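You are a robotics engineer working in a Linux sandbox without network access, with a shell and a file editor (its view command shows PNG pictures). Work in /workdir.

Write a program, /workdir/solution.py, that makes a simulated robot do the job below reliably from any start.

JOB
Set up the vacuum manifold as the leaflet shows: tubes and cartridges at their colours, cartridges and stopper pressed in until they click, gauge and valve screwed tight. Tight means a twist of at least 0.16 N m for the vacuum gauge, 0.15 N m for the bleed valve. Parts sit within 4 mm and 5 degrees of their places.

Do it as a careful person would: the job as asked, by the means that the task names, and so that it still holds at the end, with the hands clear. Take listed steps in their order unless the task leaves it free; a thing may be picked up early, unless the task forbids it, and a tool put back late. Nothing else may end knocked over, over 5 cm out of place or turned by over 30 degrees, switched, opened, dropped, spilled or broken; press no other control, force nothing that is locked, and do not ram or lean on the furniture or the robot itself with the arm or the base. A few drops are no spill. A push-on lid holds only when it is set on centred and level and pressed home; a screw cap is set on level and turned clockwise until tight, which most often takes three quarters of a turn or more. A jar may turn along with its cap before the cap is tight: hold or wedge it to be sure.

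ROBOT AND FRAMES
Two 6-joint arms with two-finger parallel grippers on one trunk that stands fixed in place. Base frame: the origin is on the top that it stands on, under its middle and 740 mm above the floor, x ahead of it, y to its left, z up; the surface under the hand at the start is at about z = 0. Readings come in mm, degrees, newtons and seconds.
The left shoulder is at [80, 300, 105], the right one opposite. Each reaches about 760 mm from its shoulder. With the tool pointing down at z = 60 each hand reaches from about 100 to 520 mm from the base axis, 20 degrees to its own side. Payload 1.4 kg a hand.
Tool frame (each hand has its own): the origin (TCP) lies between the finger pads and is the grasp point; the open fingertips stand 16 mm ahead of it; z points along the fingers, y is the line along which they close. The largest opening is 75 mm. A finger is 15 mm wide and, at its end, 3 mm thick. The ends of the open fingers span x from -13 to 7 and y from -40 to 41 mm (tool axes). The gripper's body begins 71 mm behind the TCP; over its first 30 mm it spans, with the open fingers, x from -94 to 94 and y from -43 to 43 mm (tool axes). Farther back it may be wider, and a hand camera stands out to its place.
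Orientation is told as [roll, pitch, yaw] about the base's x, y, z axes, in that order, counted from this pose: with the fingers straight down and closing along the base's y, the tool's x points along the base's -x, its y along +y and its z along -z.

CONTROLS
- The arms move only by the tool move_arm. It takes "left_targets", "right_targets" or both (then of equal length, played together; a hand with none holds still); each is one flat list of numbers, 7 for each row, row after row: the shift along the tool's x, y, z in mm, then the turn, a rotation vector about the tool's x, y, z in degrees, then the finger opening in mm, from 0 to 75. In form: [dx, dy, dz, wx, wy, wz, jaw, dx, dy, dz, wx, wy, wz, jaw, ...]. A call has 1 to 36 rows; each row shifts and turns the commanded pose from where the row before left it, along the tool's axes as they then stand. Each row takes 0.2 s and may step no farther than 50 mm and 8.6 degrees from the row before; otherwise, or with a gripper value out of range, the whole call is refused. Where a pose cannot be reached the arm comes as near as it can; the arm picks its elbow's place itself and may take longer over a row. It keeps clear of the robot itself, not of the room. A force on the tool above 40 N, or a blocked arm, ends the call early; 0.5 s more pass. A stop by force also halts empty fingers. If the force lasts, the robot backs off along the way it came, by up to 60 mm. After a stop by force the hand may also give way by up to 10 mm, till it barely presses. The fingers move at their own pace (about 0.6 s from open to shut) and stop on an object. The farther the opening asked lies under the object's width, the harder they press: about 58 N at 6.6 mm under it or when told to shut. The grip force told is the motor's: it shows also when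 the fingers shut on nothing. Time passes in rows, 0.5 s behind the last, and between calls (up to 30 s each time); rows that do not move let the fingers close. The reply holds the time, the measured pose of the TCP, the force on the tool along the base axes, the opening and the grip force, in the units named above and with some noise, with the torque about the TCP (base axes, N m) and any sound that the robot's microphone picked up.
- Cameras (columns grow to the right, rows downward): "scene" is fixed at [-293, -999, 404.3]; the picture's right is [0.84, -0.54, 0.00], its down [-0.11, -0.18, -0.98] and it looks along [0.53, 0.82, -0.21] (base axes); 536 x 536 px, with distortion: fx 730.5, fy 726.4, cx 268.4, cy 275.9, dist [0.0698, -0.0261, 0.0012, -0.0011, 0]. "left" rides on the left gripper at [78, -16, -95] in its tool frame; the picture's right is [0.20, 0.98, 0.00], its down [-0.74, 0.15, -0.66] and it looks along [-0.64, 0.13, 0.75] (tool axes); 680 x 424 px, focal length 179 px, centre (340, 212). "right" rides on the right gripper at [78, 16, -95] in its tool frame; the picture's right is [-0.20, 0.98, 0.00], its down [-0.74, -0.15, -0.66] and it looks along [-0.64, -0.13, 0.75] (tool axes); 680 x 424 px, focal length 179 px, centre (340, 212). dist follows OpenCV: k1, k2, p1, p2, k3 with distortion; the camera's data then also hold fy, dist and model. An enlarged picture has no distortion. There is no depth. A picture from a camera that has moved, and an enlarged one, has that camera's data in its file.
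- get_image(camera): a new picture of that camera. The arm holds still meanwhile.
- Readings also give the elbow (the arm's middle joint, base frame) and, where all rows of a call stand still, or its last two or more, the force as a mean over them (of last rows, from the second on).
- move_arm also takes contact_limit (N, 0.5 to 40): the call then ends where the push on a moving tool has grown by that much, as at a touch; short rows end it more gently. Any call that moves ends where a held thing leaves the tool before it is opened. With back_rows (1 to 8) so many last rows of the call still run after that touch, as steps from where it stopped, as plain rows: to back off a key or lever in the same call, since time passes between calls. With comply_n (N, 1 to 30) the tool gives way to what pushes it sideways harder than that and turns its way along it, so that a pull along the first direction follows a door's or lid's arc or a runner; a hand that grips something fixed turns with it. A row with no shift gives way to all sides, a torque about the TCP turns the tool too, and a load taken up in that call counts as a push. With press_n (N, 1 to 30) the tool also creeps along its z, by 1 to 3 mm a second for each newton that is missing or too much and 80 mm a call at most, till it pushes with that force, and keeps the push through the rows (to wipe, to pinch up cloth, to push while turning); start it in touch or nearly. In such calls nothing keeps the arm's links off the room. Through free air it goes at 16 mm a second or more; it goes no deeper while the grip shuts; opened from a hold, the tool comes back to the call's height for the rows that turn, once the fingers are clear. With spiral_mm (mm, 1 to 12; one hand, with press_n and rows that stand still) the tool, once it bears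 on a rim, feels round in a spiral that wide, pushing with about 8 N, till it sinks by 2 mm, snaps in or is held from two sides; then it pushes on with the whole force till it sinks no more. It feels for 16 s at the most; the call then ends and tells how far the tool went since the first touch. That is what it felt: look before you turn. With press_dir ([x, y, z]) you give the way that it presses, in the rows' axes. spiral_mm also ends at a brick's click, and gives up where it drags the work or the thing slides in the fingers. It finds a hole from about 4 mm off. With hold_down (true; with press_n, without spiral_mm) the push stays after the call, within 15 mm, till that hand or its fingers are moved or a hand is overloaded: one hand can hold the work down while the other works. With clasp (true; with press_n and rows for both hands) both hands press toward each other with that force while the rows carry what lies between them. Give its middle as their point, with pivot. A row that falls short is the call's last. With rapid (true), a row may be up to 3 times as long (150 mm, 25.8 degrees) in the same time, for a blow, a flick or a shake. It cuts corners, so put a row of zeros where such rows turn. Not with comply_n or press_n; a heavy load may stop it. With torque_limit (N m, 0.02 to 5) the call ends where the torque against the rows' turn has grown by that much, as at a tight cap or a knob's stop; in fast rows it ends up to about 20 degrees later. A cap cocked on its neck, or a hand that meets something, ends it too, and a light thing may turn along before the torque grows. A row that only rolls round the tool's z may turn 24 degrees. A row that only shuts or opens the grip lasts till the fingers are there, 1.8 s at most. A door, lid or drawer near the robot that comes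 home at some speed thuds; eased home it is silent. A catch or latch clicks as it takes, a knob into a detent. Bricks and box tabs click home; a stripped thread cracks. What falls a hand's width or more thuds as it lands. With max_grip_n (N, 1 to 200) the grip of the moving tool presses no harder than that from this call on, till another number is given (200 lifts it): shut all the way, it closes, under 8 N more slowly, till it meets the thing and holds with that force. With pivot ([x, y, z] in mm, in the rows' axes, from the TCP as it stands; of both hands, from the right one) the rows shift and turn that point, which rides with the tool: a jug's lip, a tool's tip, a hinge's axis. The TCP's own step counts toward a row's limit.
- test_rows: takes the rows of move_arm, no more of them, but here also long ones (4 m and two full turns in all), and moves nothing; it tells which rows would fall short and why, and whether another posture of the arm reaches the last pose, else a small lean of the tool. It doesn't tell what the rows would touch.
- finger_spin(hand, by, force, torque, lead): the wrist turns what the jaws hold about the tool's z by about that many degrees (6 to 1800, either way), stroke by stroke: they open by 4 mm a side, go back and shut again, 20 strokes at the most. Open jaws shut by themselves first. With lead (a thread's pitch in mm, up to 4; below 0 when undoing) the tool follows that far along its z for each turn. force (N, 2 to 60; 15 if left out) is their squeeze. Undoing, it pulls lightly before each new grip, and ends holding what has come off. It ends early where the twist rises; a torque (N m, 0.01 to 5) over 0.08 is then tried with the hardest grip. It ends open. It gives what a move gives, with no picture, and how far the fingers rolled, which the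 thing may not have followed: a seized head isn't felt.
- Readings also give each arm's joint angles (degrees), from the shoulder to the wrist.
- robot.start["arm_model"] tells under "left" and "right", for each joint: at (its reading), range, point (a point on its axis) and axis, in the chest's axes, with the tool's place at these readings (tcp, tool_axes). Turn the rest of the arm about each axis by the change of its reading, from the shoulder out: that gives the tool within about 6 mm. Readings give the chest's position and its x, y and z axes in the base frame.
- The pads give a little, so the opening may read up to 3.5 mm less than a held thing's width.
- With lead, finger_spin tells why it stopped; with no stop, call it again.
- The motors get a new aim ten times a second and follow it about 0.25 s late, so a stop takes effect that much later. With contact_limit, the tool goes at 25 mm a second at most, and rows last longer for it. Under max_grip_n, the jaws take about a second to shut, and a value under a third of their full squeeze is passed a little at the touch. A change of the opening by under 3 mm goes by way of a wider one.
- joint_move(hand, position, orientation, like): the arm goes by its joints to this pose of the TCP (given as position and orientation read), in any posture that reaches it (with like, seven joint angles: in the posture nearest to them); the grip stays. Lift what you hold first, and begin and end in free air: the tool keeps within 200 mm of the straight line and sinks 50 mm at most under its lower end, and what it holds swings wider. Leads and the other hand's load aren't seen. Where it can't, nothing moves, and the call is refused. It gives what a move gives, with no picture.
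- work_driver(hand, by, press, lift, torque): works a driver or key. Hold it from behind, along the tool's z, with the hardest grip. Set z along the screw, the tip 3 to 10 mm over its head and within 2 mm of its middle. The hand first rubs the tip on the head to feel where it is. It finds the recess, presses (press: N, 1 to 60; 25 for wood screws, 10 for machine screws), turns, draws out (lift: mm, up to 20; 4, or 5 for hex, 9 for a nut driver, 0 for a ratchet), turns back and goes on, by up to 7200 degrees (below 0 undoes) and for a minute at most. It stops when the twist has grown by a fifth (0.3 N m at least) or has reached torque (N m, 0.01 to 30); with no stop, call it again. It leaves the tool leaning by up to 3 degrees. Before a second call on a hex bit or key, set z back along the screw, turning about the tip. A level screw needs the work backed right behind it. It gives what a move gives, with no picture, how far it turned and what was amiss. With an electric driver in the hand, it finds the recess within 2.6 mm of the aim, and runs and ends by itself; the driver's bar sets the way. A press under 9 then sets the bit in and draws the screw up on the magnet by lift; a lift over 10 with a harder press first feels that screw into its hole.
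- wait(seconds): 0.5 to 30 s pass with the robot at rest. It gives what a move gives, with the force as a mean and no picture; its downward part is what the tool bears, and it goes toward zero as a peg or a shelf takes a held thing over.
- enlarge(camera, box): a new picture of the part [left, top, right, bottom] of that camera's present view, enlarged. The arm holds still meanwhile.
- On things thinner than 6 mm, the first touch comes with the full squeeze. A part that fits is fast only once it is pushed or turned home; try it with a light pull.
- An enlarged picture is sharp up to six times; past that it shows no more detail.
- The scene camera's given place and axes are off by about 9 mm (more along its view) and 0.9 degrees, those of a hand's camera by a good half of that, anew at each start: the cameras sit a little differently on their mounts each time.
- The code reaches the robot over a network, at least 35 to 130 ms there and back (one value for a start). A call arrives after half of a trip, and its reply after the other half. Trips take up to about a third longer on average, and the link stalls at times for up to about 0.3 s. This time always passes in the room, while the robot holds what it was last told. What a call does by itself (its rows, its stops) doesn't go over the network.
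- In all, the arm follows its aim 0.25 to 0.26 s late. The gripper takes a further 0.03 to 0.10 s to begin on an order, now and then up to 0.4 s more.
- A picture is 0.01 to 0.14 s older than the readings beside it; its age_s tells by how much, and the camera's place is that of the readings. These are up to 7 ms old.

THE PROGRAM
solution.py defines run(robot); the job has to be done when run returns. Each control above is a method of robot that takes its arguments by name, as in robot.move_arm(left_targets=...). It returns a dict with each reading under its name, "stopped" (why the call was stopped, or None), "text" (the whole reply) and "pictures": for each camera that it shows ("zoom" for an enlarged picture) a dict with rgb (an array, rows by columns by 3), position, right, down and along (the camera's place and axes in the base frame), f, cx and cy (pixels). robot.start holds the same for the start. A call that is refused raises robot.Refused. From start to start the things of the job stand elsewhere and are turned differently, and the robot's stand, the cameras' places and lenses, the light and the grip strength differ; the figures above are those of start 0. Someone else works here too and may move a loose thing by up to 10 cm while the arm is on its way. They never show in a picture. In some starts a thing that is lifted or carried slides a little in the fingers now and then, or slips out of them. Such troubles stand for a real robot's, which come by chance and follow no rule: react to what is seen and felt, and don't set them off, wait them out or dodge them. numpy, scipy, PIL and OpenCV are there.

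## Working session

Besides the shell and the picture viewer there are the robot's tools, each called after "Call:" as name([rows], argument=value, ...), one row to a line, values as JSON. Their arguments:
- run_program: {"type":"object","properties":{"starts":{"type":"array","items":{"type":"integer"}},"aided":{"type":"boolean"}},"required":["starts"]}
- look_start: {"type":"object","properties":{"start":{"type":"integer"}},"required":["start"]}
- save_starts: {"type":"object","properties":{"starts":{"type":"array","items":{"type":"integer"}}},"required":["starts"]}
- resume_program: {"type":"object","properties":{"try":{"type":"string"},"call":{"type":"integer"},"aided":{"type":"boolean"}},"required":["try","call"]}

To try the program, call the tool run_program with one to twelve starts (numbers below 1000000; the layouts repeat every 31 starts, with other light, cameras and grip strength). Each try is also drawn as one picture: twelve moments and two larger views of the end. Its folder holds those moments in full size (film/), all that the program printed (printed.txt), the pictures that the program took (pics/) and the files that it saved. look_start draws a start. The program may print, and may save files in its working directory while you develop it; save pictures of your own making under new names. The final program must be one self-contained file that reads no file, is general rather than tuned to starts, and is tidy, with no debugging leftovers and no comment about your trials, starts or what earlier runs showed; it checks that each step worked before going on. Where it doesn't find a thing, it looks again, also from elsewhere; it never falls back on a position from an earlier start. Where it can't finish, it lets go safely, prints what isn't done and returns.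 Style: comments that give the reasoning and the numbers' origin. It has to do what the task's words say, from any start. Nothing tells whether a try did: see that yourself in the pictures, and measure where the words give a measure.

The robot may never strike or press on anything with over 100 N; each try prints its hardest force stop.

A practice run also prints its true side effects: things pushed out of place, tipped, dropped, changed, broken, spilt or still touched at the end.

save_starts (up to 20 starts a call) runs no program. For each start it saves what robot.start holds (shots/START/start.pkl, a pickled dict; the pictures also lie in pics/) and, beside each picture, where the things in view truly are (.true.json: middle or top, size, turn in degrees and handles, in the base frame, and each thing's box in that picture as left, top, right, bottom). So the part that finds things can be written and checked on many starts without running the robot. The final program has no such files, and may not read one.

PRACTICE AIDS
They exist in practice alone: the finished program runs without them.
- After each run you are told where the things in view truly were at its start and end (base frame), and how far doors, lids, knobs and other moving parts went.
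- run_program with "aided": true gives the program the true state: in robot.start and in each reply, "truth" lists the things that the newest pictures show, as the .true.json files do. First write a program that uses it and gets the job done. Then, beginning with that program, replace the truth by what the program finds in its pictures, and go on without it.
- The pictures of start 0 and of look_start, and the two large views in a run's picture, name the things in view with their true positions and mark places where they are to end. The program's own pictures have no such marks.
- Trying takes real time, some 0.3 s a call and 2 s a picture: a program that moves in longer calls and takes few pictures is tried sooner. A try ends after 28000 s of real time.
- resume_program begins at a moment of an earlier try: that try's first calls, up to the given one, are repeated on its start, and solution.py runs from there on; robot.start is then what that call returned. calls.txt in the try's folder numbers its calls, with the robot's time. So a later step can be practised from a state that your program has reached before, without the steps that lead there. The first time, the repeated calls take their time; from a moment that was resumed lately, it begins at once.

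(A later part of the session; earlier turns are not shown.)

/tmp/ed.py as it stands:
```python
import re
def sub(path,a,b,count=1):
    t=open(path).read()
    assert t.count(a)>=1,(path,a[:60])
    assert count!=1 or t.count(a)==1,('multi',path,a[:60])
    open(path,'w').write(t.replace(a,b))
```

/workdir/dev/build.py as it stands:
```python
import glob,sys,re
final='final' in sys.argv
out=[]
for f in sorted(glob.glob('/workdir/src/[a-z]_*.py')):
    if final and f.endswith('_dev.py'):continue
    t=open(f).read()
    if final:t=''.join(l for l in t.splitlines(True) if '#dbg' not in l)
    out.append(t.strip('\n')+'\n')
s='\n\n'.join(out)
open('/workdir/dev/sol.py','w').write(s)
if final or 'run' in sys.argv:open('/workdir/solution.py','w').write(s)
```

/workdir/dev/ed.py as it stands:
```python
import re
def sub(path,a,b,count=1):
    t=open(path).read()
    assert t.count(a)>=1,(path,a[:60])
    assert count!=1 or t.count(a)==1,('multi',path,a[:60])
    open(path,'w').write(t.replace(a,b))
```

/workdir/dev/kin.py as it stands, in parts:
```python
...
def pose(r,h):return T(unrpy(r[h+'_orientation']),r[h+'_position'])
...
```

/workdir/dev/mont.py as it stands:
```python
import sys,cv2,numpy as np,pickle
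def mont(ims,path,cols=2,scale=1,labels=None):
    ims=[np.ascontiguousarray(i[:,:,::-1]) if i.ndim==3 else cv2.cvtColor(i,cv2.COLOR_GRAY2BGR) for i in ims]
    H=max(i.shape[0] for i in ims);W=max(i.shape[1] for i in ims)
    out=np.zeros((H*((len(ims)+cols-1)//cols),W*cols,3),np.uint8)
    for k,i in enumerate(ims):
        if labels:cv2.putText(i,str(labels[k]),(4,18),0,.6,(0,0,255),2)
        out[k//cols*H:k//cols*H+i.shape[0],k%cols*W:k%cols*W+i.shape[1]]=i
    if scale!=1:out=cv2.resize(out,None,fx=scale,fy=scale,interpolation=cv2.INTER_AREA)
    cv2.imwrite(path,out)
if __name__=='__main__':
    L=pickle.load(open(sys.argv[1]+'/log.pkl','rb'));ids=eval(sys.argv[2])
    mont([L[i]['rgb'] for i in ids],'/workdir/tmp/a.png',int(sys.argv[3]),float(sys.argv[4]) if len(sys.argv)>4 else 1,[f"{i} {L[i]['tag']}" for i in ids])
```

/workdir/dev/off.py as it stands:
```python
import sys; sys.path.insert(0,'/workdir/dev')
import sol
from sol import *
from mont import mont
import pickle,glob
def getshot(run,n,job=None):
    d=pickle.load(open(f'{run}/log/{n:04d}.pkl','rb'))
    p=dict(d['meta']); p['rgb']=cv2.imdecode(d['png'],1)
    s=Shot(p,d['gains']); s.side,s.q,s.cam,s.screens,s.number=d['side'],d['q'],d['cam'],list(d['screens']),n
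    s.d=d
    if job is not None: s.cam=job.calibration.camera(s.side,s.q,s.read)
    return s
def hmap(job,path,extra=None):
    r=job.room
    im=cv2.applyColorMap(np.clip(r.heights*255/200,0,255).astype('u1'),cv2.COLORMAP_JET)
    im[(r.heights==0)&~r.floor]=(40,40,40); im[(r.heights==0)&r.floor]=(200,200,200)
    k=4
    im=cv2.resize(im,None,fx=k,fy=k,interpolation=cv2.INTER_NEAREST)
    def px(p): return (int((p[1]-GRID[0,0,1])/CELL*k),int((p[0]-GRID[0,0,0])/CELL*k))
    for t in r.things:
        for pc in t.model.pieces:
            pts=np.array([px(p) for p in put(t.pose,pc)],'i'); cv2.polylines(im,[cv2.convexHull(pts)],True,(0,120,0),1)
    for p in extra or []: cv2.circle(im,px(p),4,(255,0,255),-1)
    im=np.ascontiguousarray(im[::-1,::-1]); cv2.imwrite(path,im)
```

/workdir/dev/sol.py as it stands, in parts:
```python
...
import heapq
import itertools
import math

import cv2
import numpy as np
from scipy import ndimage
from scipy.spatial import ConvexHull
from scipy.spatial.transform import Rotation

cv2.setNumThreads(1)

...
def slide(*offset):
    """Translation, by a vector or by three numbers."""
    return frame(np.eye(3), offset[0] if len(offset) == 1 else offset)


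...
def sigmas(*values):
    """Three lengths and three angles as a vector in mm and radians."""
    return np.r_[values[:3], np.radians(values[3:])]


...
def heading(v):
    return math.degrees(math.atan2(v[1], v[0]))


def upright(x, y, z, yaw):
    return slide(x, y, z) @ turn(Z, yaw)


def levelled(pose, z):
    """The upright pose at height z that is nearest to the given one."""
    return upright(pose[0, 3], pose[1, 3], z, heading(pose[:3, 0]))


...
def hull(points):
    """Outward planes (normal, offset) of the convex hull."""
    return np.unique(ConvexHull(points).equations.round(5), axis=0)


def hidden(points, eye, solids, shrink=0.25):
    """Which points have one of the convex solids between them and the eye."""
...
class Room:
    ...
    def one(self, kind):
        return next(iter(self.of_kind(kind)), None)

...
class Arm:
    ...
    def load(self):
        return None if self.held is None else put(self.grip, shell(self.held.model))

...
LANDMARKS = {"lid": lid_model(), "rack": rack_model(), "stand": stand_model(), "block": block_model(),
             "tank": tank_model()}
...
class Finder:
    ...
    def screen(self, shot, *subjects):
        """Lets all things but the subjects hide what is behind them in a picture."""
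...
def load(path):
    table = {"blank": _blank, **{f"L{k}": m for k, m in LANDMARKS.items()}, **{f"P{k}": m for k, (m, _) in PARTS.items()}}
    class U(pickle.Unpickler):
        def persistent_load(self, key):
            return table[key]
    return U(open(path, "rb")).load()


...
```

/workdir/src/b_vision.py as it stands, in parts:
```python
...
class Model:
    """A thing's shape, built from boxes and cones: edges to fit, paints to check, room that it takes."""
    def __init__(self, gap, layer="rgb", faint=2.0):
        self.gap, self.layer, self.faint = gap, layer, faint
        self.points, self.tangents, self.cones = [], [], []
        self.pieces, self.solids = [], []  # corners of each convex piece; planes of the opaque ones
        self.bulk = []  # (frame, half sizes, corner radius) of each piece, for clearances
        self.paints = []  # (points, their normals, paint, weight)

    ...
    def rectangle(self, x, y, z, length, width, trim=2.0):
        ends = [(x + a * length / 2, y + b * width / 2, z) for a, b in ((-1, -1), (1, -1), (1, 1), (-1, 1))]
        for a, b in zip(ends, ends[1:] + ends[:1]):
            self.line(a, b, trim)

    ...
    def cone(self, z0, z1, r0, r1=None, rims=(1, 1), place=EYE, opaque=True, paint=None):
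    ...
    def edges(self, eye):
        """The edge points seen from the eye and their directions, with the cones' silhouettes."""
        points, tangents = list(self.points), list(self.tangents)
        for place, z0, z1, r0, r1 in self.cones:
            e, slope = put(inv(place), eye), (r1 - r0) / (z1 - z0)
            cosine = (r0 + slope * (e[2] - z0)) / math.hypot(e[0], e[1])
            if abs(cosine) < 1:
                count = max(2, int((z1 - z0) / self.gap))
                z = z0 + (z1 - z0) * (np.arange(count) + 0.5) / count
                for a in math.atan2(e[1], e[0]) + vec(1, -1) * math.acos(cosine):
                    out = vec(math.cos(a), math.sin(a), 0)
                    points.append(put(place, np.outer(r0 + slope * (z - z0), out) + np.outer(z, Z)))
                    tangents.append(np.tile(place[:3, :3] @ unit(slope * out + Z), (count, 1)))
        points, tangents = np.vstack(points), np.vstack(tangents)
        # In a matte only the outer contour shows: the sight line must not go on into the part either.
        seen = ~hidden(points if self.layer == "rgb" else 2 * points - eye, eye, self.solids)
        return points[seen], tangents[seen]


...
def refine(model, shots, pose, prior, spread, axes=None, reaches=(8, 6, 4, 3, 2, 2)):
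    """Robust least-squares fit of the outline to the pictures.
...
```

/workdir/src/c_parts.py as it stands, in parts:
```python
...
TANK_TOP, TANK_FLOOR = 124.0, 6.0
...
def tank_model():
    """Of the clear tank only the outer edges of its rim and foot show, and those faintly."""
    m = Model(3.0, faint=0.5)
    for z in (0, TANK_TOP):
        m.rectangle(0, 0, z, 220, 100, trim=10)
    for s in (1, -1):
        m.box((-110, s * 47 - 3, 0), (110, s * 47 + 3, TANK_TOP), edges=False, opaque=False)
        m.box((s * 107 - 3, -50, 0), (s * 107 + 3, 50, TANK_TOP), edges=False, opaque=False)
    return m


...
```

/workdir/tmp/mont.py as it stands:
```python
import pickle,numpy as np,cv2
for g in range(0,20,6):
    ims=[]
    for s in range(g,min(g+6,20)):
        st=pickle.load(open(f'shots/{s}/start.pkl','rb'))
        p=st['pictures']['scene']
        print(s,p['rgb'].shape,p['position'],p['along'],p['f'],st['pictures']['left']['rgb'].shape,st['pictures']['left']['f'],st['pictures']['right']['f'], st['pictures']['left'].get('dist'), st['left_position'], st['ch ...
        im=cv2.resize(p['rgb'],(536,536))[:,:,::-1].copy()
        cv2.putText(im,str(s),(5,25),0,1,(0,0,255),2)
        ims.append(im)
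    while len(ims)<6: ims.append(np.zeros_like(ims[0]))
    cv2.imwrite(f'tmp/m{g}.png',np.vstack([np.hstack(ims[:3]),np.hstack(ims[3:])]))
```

```bash
cd /workdir; cat > /tmp/a.py <<'EOF'
import sys; sys.path.insert(0,'/workdir/dev')
from off import *
ims=[]
for s,ns in ((0,(78,81,84)),(15,(57,59,63))):
    run=f'/workdir/runs/013_start{s}'
    for n in ns:
        sh=getshot(run,n)
        im=sh.image; hp=np.clip(128+6*(im-cv2.GaussianBlur(im,(0,0),8)),0,255).astype('u1')
        ims+=[cv2.imread(f'{run}/fit/{n:04d}_tank.jpg')[...,::-1],hp]
mont(ims[:6],'/tmp/m.png',2,1.2)
mont(ims[6:],'/tmp/m2.png',2,1.2)
EOF
python3 /tmp/a.py
```

```text
(no output)
```

View /tmp/m.png

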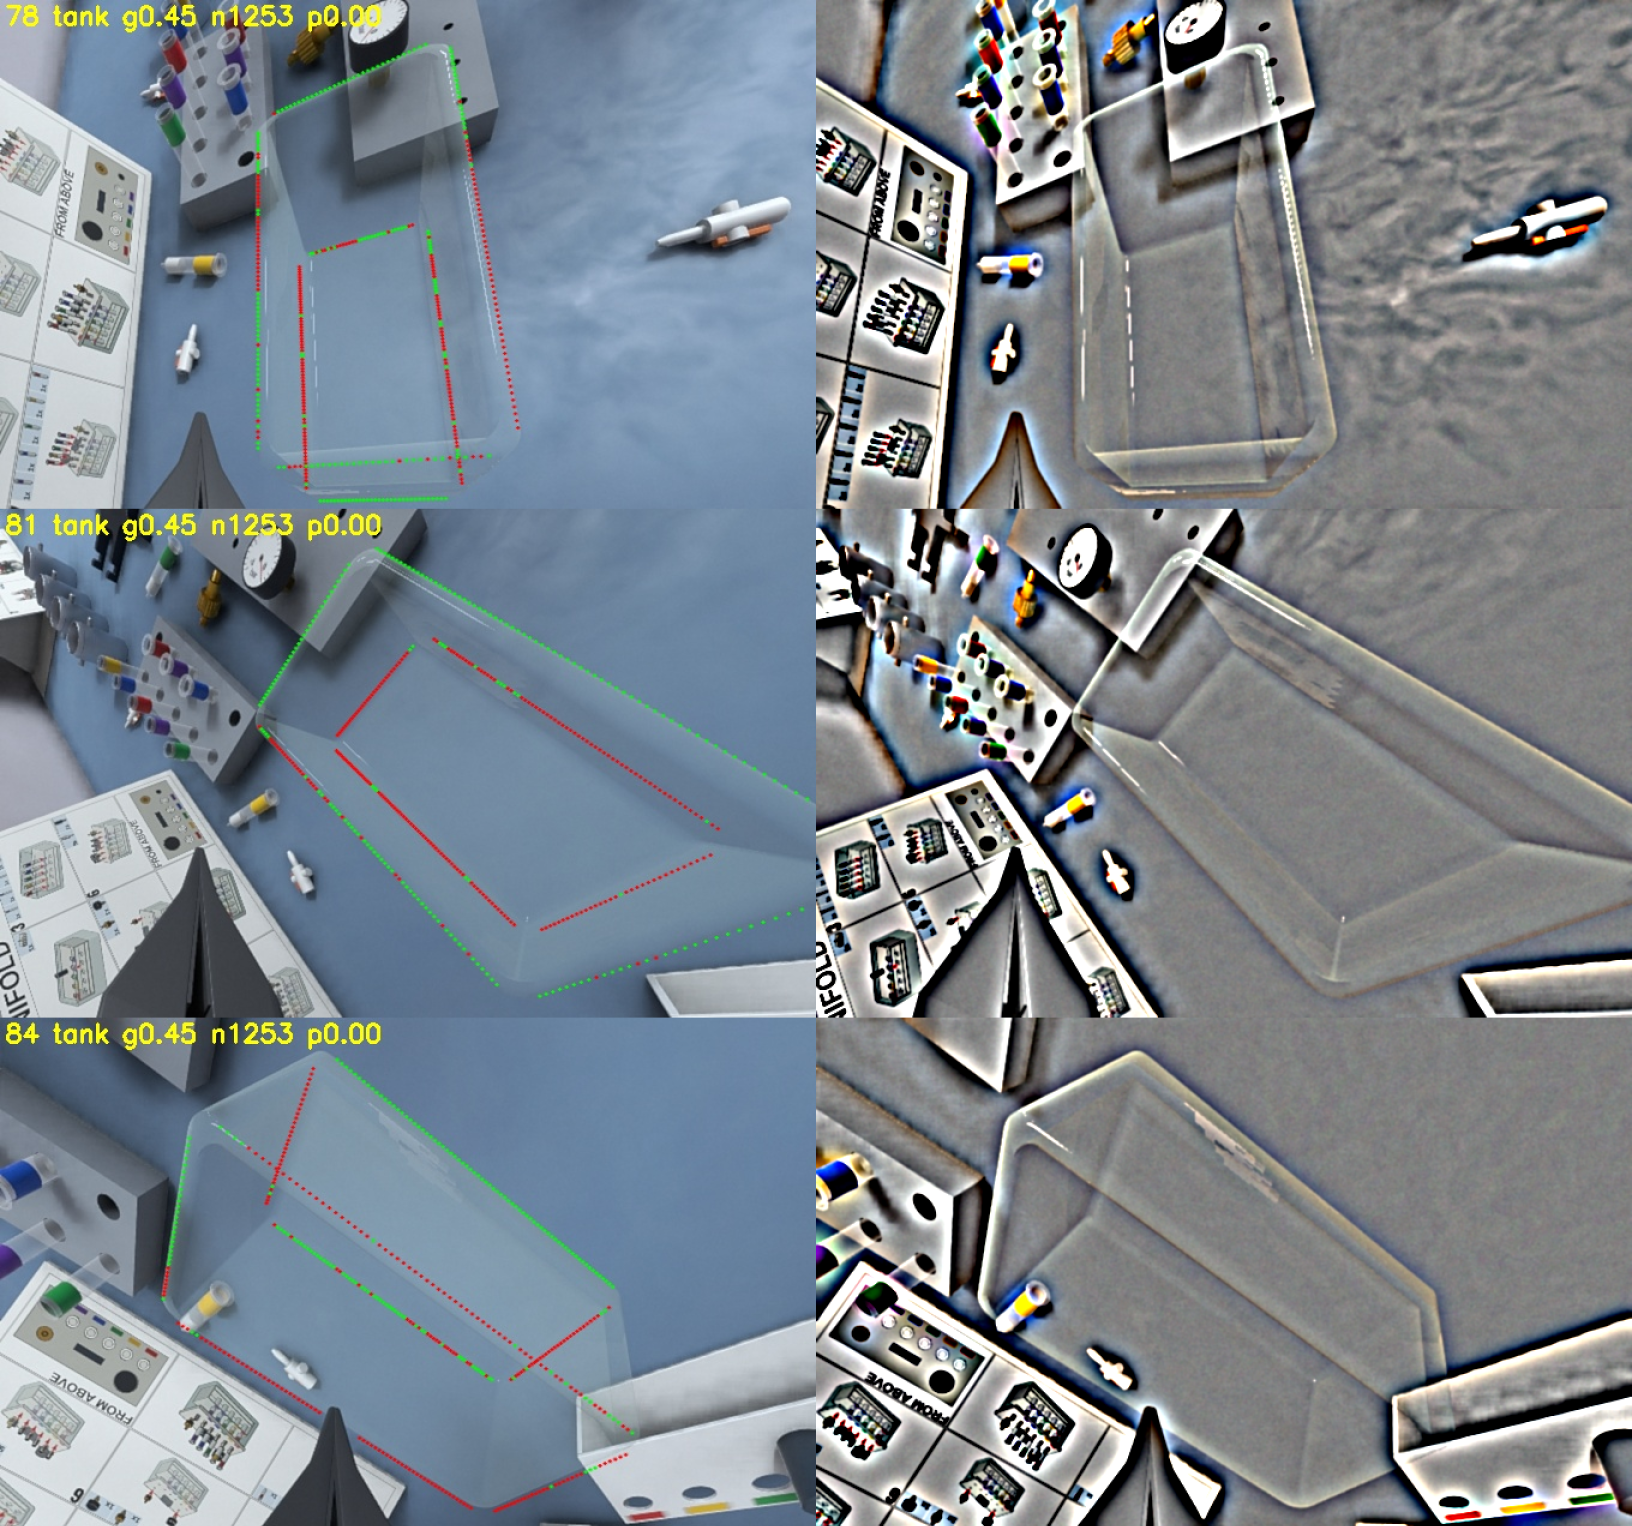

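```bash
cd /workdir; cat > /tmp/e1.py <<'EOF'
import sys; sys.path.insert(0,'/workdir/dev')
from ed import sub
B='/workdir/src/b_vision.py'
sub(B,'''        self.bulk = []  # (frame''','''        self.contour = [] if layer == "rgb" else self.solids  # solids of which only the outer contour shows
        self.bulk = []  # (frame''')
sub(B,'''        # In a matte only the outer contour shows: the sight line must not go on into the part either.
        seen = ~hidden(points if self.layer == "rgb" else 2 * points - eye, eye, self.solids)
''','''        seen = ~hidden(2 * points - eye, eye, self.contour) if self.contour else ~hidden(points, eye, self.solids)
''')
C='/workdir/src/c_parts.py'
sub(C,'''    """Of the clear tank only the outer edges of its rim and foot show, and those faintly."""
    m = Model(3.0, faint=0.5)
    for z in (0, TANK_TOP):
        m.rectangle(0, 0, z, 220, 100, trim=10)
''','''    """Of the clear tank only the outer contour shows reliably, and that faintly. Its corners are round."""
    m = Model(3.0, faint=1.0)
    for z in (0, TANK_TOP):
        m.rectangle(0, 0, z, 220, 100, trim=10)
    for x, y in itertools.product((-102, 102), (-42, 42)):
        m.cone(0, TANK_TOP, 8, rims=(0, 0), place=slide(x, y, 0), opaque=False)
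    m.contour, m.bulk = [hull(np.vstack(m.pieces))], []
''')
EOF
python3 /tmp/e1.py; python3 dev/build.py; cat > /tmp/a.py <<'EOF'
import sys; sys.path.insert(0,'/workdir/dev')
from off import *
import os; os.chdir('/tmp/w')
ims=[]
def tm(L,W,H,r):
    m = Model(3.0, faint=1.0)
    for z in (0, H): m.rectangle(0, 0, z, L, W, trim=10)
    for x, y in itertools.product((-L/2+r, L/2-r), (-W/2+r, W/2-r)): m.cone(0, H, r, rims=(0, 0), place=slide(x, y, 0), opaque=False)
    m.contour=[hull(np.vstack(m.pieces))]; return m
S=[]
for s,ns,g,ok in ((0,(78,81,84),(332,162.7),1),(15,(57,59,63),(277,557),1),(9,(77,80,83),(338.7,210),1),(10,None,None,1),(0,(88,90,92),(518,194),0),(15,(66,70,71),(529,451),0),(15,(72,74,76),(526,499),0)):
    run=f'/workdir/runs/013_start{s}'
    job=load(run+'/found.pkl')[0]
    if ns is None:
        ns=[int(os.path.basename(f)[:4]) for f in sorted(glob.glob(run+'/fit/*tank*'))]; g=job.room.one('tank').pose[:2,3]
    shots=[getshot(run,n,job) for n in ns]
    job.room.things=[t for t in job.room.things if t.kind!='tank']
    shots=[job.finder.screen(x) for x in shots]
    model=LANDMARKS['tank']
    fit=max((refine(model, shots, guess, guess, sigmas(6, 6, 0.5, 0.1, 0.1, 3), reaches=(12, 9, 6, 4, 3, 2, 2)) for guess in [upright(*g,0,y) for y in range(-100,-79,4)]),key=lambda f:f.good)
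    single=[refine(model,[x],fit.pose,fit.pose,sigmas(6,6,0.5,.1,.1,3)) for x in shots]
    print(s,ok,round(fit.good,2),fit.count,fit.pose[:3,3],round(heading(fit.pose[:3,0]),1),[(round(f.good,2),(f.pose[:3,3]-fit.pose[:3,3]).round(1).tolist()) for f in single])
    if ok:
        S.append((shots,fit.pose))
        for x in shots:
            job.finder.show('t',model,x,fit); ims.append(cv2.imread(f'fit/{x.number:04d}_t.jpg')[...,::-1])
mont(ims,'/tmp/m.png',3,0.9)
for d in ((220,100,124,8),(219,99,124,8),(220,100,122,8),(220,100,123,8),(220,100,125,8),(221,101,124,8),(220,100,124,11),(220,100,124,6)):
    m=tm(*d); print(d,[round(refine(m,sh,p,levelled(p,0),sigmas(6,6,.5,.1,.1,3)).good,2) for sh,p in S])
EOF
python3 /tmp/a.py
```

```text
0 1 0.51 782 [331.1 161.8  -2.6] -89.0 [(np.float64(0.74), [-0.3, 0.9, 0.5]), (np.float64(0.67), [0.1, -0.1, -0.5]), (np.float64(0.72), [-0.7, -0.8, 0.0])]
15 1 0.69 788 [277.9 557.5  -1.3] -90.4 [(np.float64(0.78), [-0.2, -0.5, -1.3]), (np.float64(0.67), [-1.9, 1.2, -0.2]), (np.float64(0.79), [-0.4, -0.4, 1.7])]
9 1 0.59 764 [338.6 208.   -3.1] -90.6 [(np.float64(0.64), [-0.1, 0.4, -0.9]), (np.float64(0.66), [-0.3, -0.4, 0.6]), (np.float64(0.9), [0.4, 1.7, 0.9])]
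10 1 0.59 845 [319.9 102.6  -1.9] -91.6 [(np.float64(0.84), [-0.2, -0.1, -0.1]), (np.float64(0.62), [0.6, 0.1, -0.7]), (np.float64(0.71), [0.6, 0.6, 1.4])]
0 0 0.21 842 [515.5 192.3  -0.3] -90.1 [(np.float64(0.23), [0.3, -1.5, -0.1]), (np.float64(0.1), [-0.6, -1.0, -0.2]), (np.float64(0.28), [-0.1, -0.0, 0.0])]
15 0 0.35 816 [529.3 449.7  -0.2] -82.5 [(np.float64(0.41), [-0.5, -0.2, 0.2]), (np.float64(0.27), [0.3, -0.5, 0.1]), (np.float64(0.45), [-0.1, 0.1, 0.0])]
15 0 0.41 882 [526.7 500.1  -0.3] -91.2 [(np.float64(0.52), [0.0, 2.1, 0.2]), (np.float64(0.48), [-0.1, 0.4, 0.0]), (np.float64(0.38), [-1.3, 1.0, 0.0])]
(220, 100, 124, 8) [np.float64(0.46), np.float64(0.69), np.float64(0.58), np.float64(0.6)]
(219, 99, 124, 8) [np.float64(0.56), np.float64(0.64), np.float64(0.62), np.float64(0.62)]
(220, 100, 122, 8) [np.float64(0.53), np.float64(0.75), np.float64(0.65), np.float64(0.61)]
(220, 100, 123, 8) [np.float64(0.44), np.float64(0.71), np.float64(0.58), np.float64(0.64)]
(220, 100, 125, 8) [np.float64(0.48), np.float64(0.65), np.float64(0.59), np.float64(0.59)]
(221, 101, 124, 8) [np.float64(0.63), np.float64(0.68), np.float64(0.63), np.float64(0.71)]
(220, 100, 124, 11) [np.float64(0.43), np.float64(0.52), np.float64(0.51), np.float64(0.6)]
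(220, 100, 124, 6) [np.float64(0.61), np.float64(0.72), np.float64(0.61), np.float64(0.65)]
```

View /tmp/m.png

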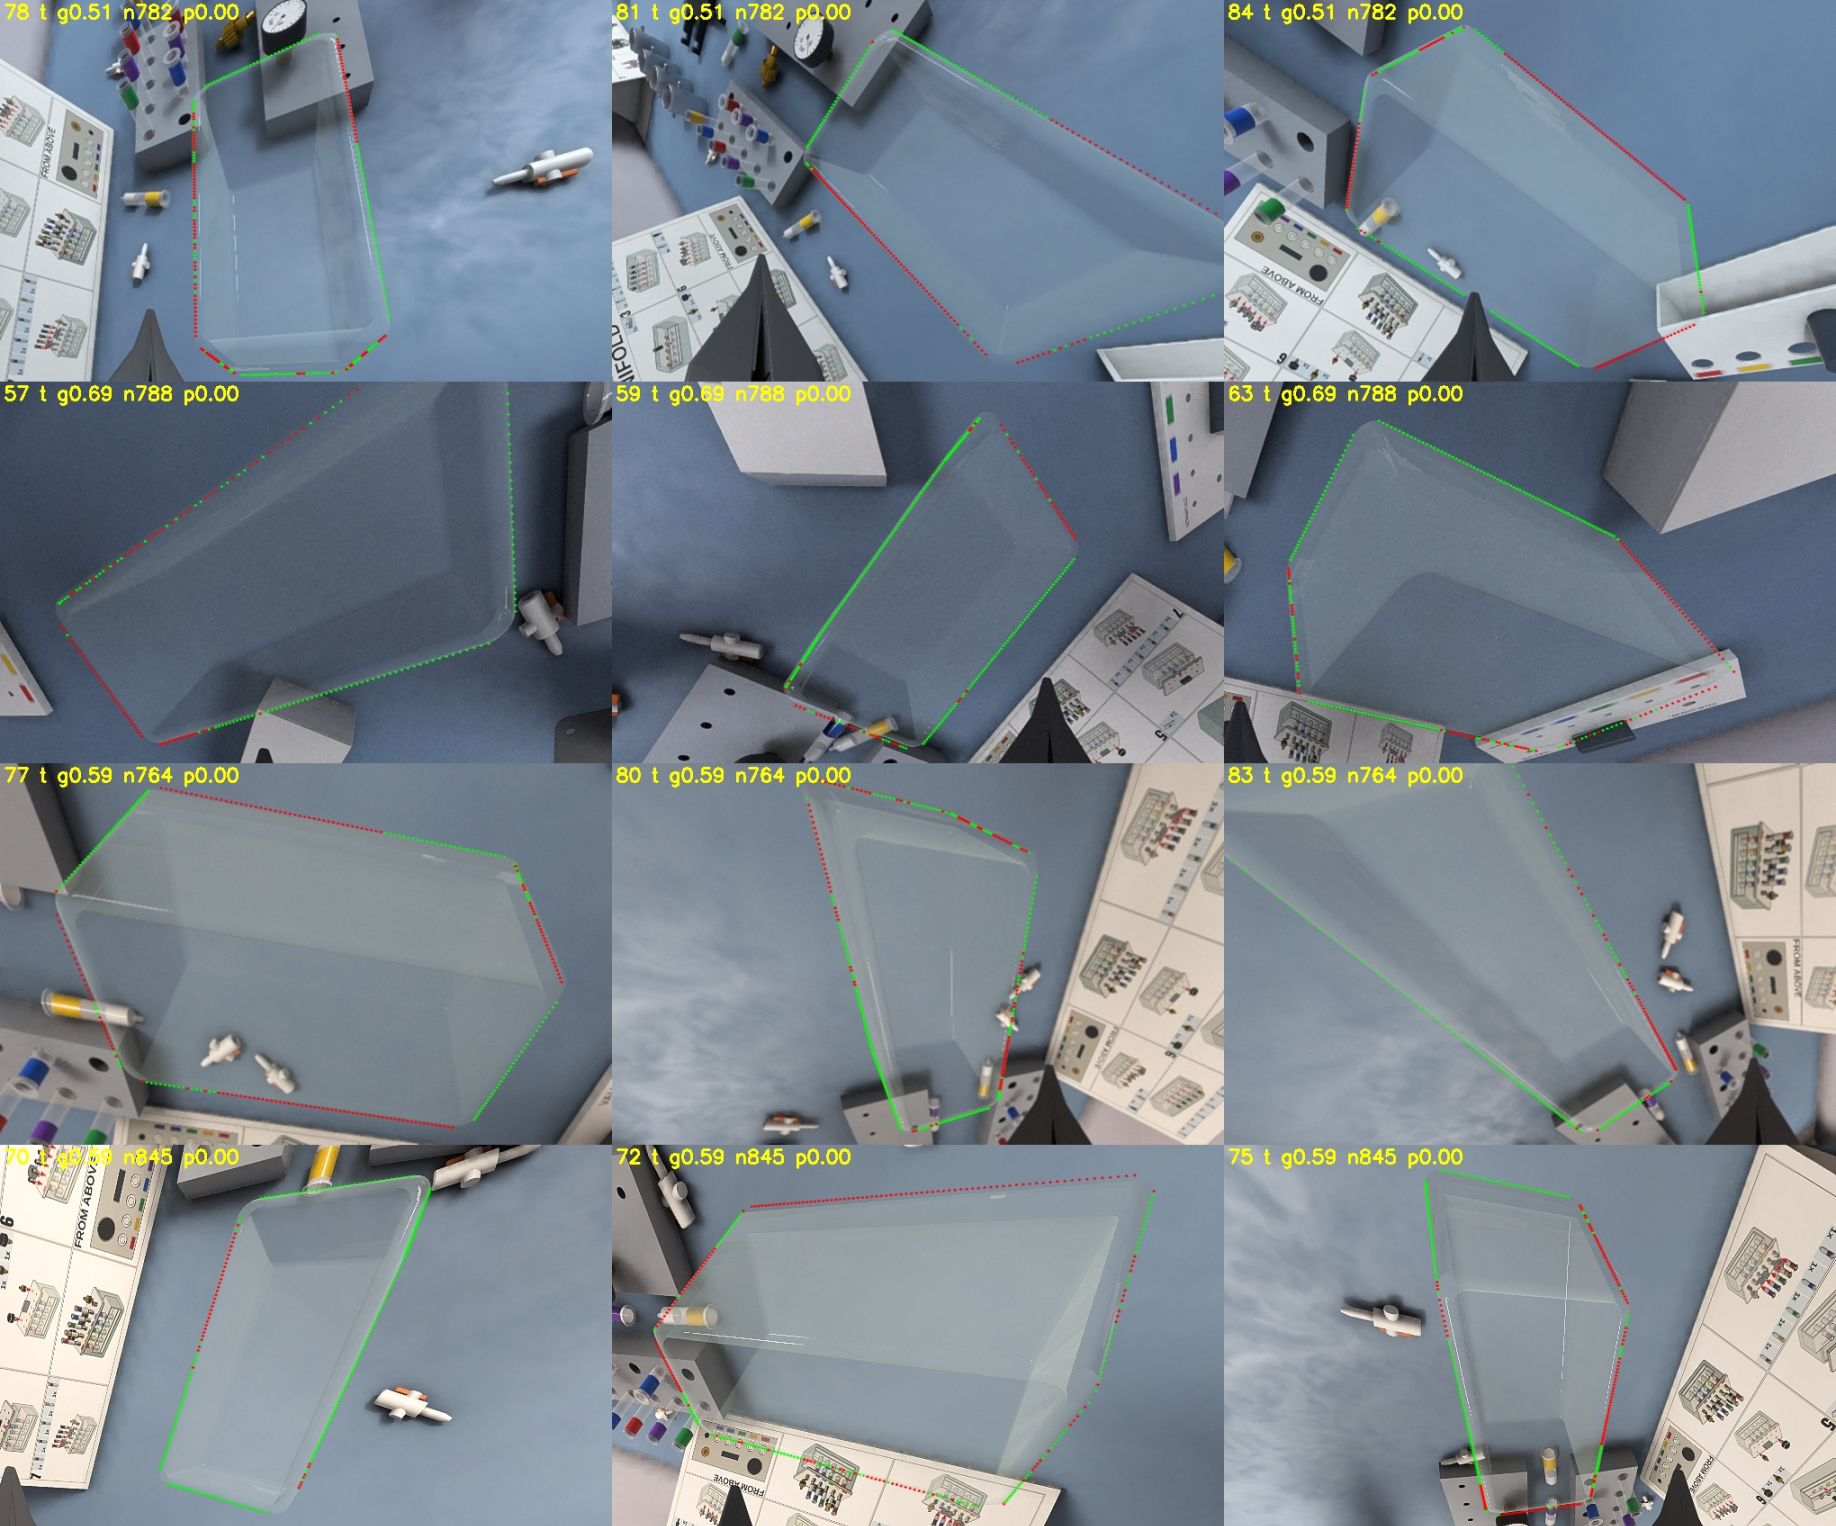

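```bash
cd /workdir; python3 - <<'EOF'
t=open('/tmp/a.py').read()
t=t[:t.index('mont(ims')]+'''
import itertools
def sc(d):
    m=tm(*d); g=[];z=[]
    for sh,p in S:
        for x in sh:
            f=refine(m,[x],levelled(p,0),levelled(p,0),sigmas(3,3,1.0,.15,.15,1),reaches=(6,4,3,2,2)); g.append(f.good); z.append(f.pose[2,3])
    return round(np.mean(g),3),round(np.mean(z),2)
for d in [(L,L-120,H,r) for L in (220,221,222) for H in (120,122,124) for r in (6,8)]: print(d,sc(d))
'''
t=t.replace("    print(s,ok","    if 0: print(s,ok")
open('/tmp/a.py','w').write(t)
EOF
python3 /tmp/a.py
```

```text
(220, 100, 120, 6) (np.float64(0.783), np.float64(1.19))
(220, 100, 120, 8) (np.float64(0.779), np.float64(1.44))
(220, 100, 122, 6) (np.float64(0.809), np.float64(0.14))
(220, 100, 122, 8) (np.float64(0.783), np.float64(0.24))
(220, 100, 124, 6) (np.float64(0.812), np.float64(-0.92))
(220, 100, 124, 8) (np.float64(0.749), np.float64(-0.66))
(221, 101, 120, 6) (np.float64(0.841), np.float64(0.6))
(221, 101, 120, 8) (np.float64(0.822), np.float64(0.71))
(221, 101, 122, 6) (np.float64(0.859), np.float64(-0.85))
(221, 101, 122, 8) (np.float64(0.813), np.float64(-0.77))
(221, 101, 124, 6) (np.float64(0.813), np.float64(-2.05))
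(221, 101, 124, 8) (np.float64(0.78), np.float64(-1.43))
(222, 102, 120, 6) (np.float64(0.885), np.float64(-0.64))
(222, 102, 120, 8) (np.float64(0.885), np.float64(-0.41))
(222, 102, 122, 6) (np.float64(0.858), np.float64(-2.14))
(222, 102, 122, 8) (np.float64(0.84), np.float64(-1.99))
(222, 102, 124, 6) (np.float64(0.8), np.float64(-2.61))
(222, 102, 124, 8) (np.float64(0.808), np.float64(-2.42))
```

```bash
cd /workdir; sed -i 's/^for d in \[.*/for d in [(222,102,118,7),(222,102,119,7),(222,102,120,7),(223,103,118,7),(223,103,120,7),(224,104,118,7),(224,104,116,7),(222,103,120,7),(223,102,120,7),(221,102,120,7)]: print(d,sc(d))/' /tmp/a.py; python3 /tmp/a.py; ls dev; ls shots | head -40 | tr '\n' ' '
```

```text
(222, 102, 118, 7) (np.float64(0.878), np.float64(1.17))
(222, 102, 119, 7) (np.float64(0.893), np.float64(0.23))
(222, 102, 120, 7) (np.float64(0.893), np.float64(-0.43))
(223, 103, 118, 7) (np.float64(0.898), np.float64(0.0))
(223, 103, 120, 7) (np.float64(0.898), np.float64(-1.49))
(224, 104, 118, 7) (np.float64(0.896), np.float64(-1.22))
(224, 104, 116, 7) (np.float64(0.87), np.float64(0.38))
(222, 103, 120, 7) (np.float64(0.887), np.float64(-0.99))
(223, 102, 120, 7) (np.float64(0.893), np.float64(-0.75))
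(221, 102, 120, 7) (np.float64(0.886), np.float64(-0.01))
__pycache__
body.py
build.py
cal0.py
ed.py
kin.py
m1.py
m2.py
m3.py
m4.py
m5.py
m6.py
m7.py
m8.py
meas.py
mont.py
off.py
pfit.py
rect.py
rig0.py
sol.py
t1.py
t2.py
t3.py
t4.py
t5.py
t6.py
t7.py
vis.py
0 1 10 11 12 13 14 15 16 17 18 19 2 3 4 5 6 7 8 9 
```

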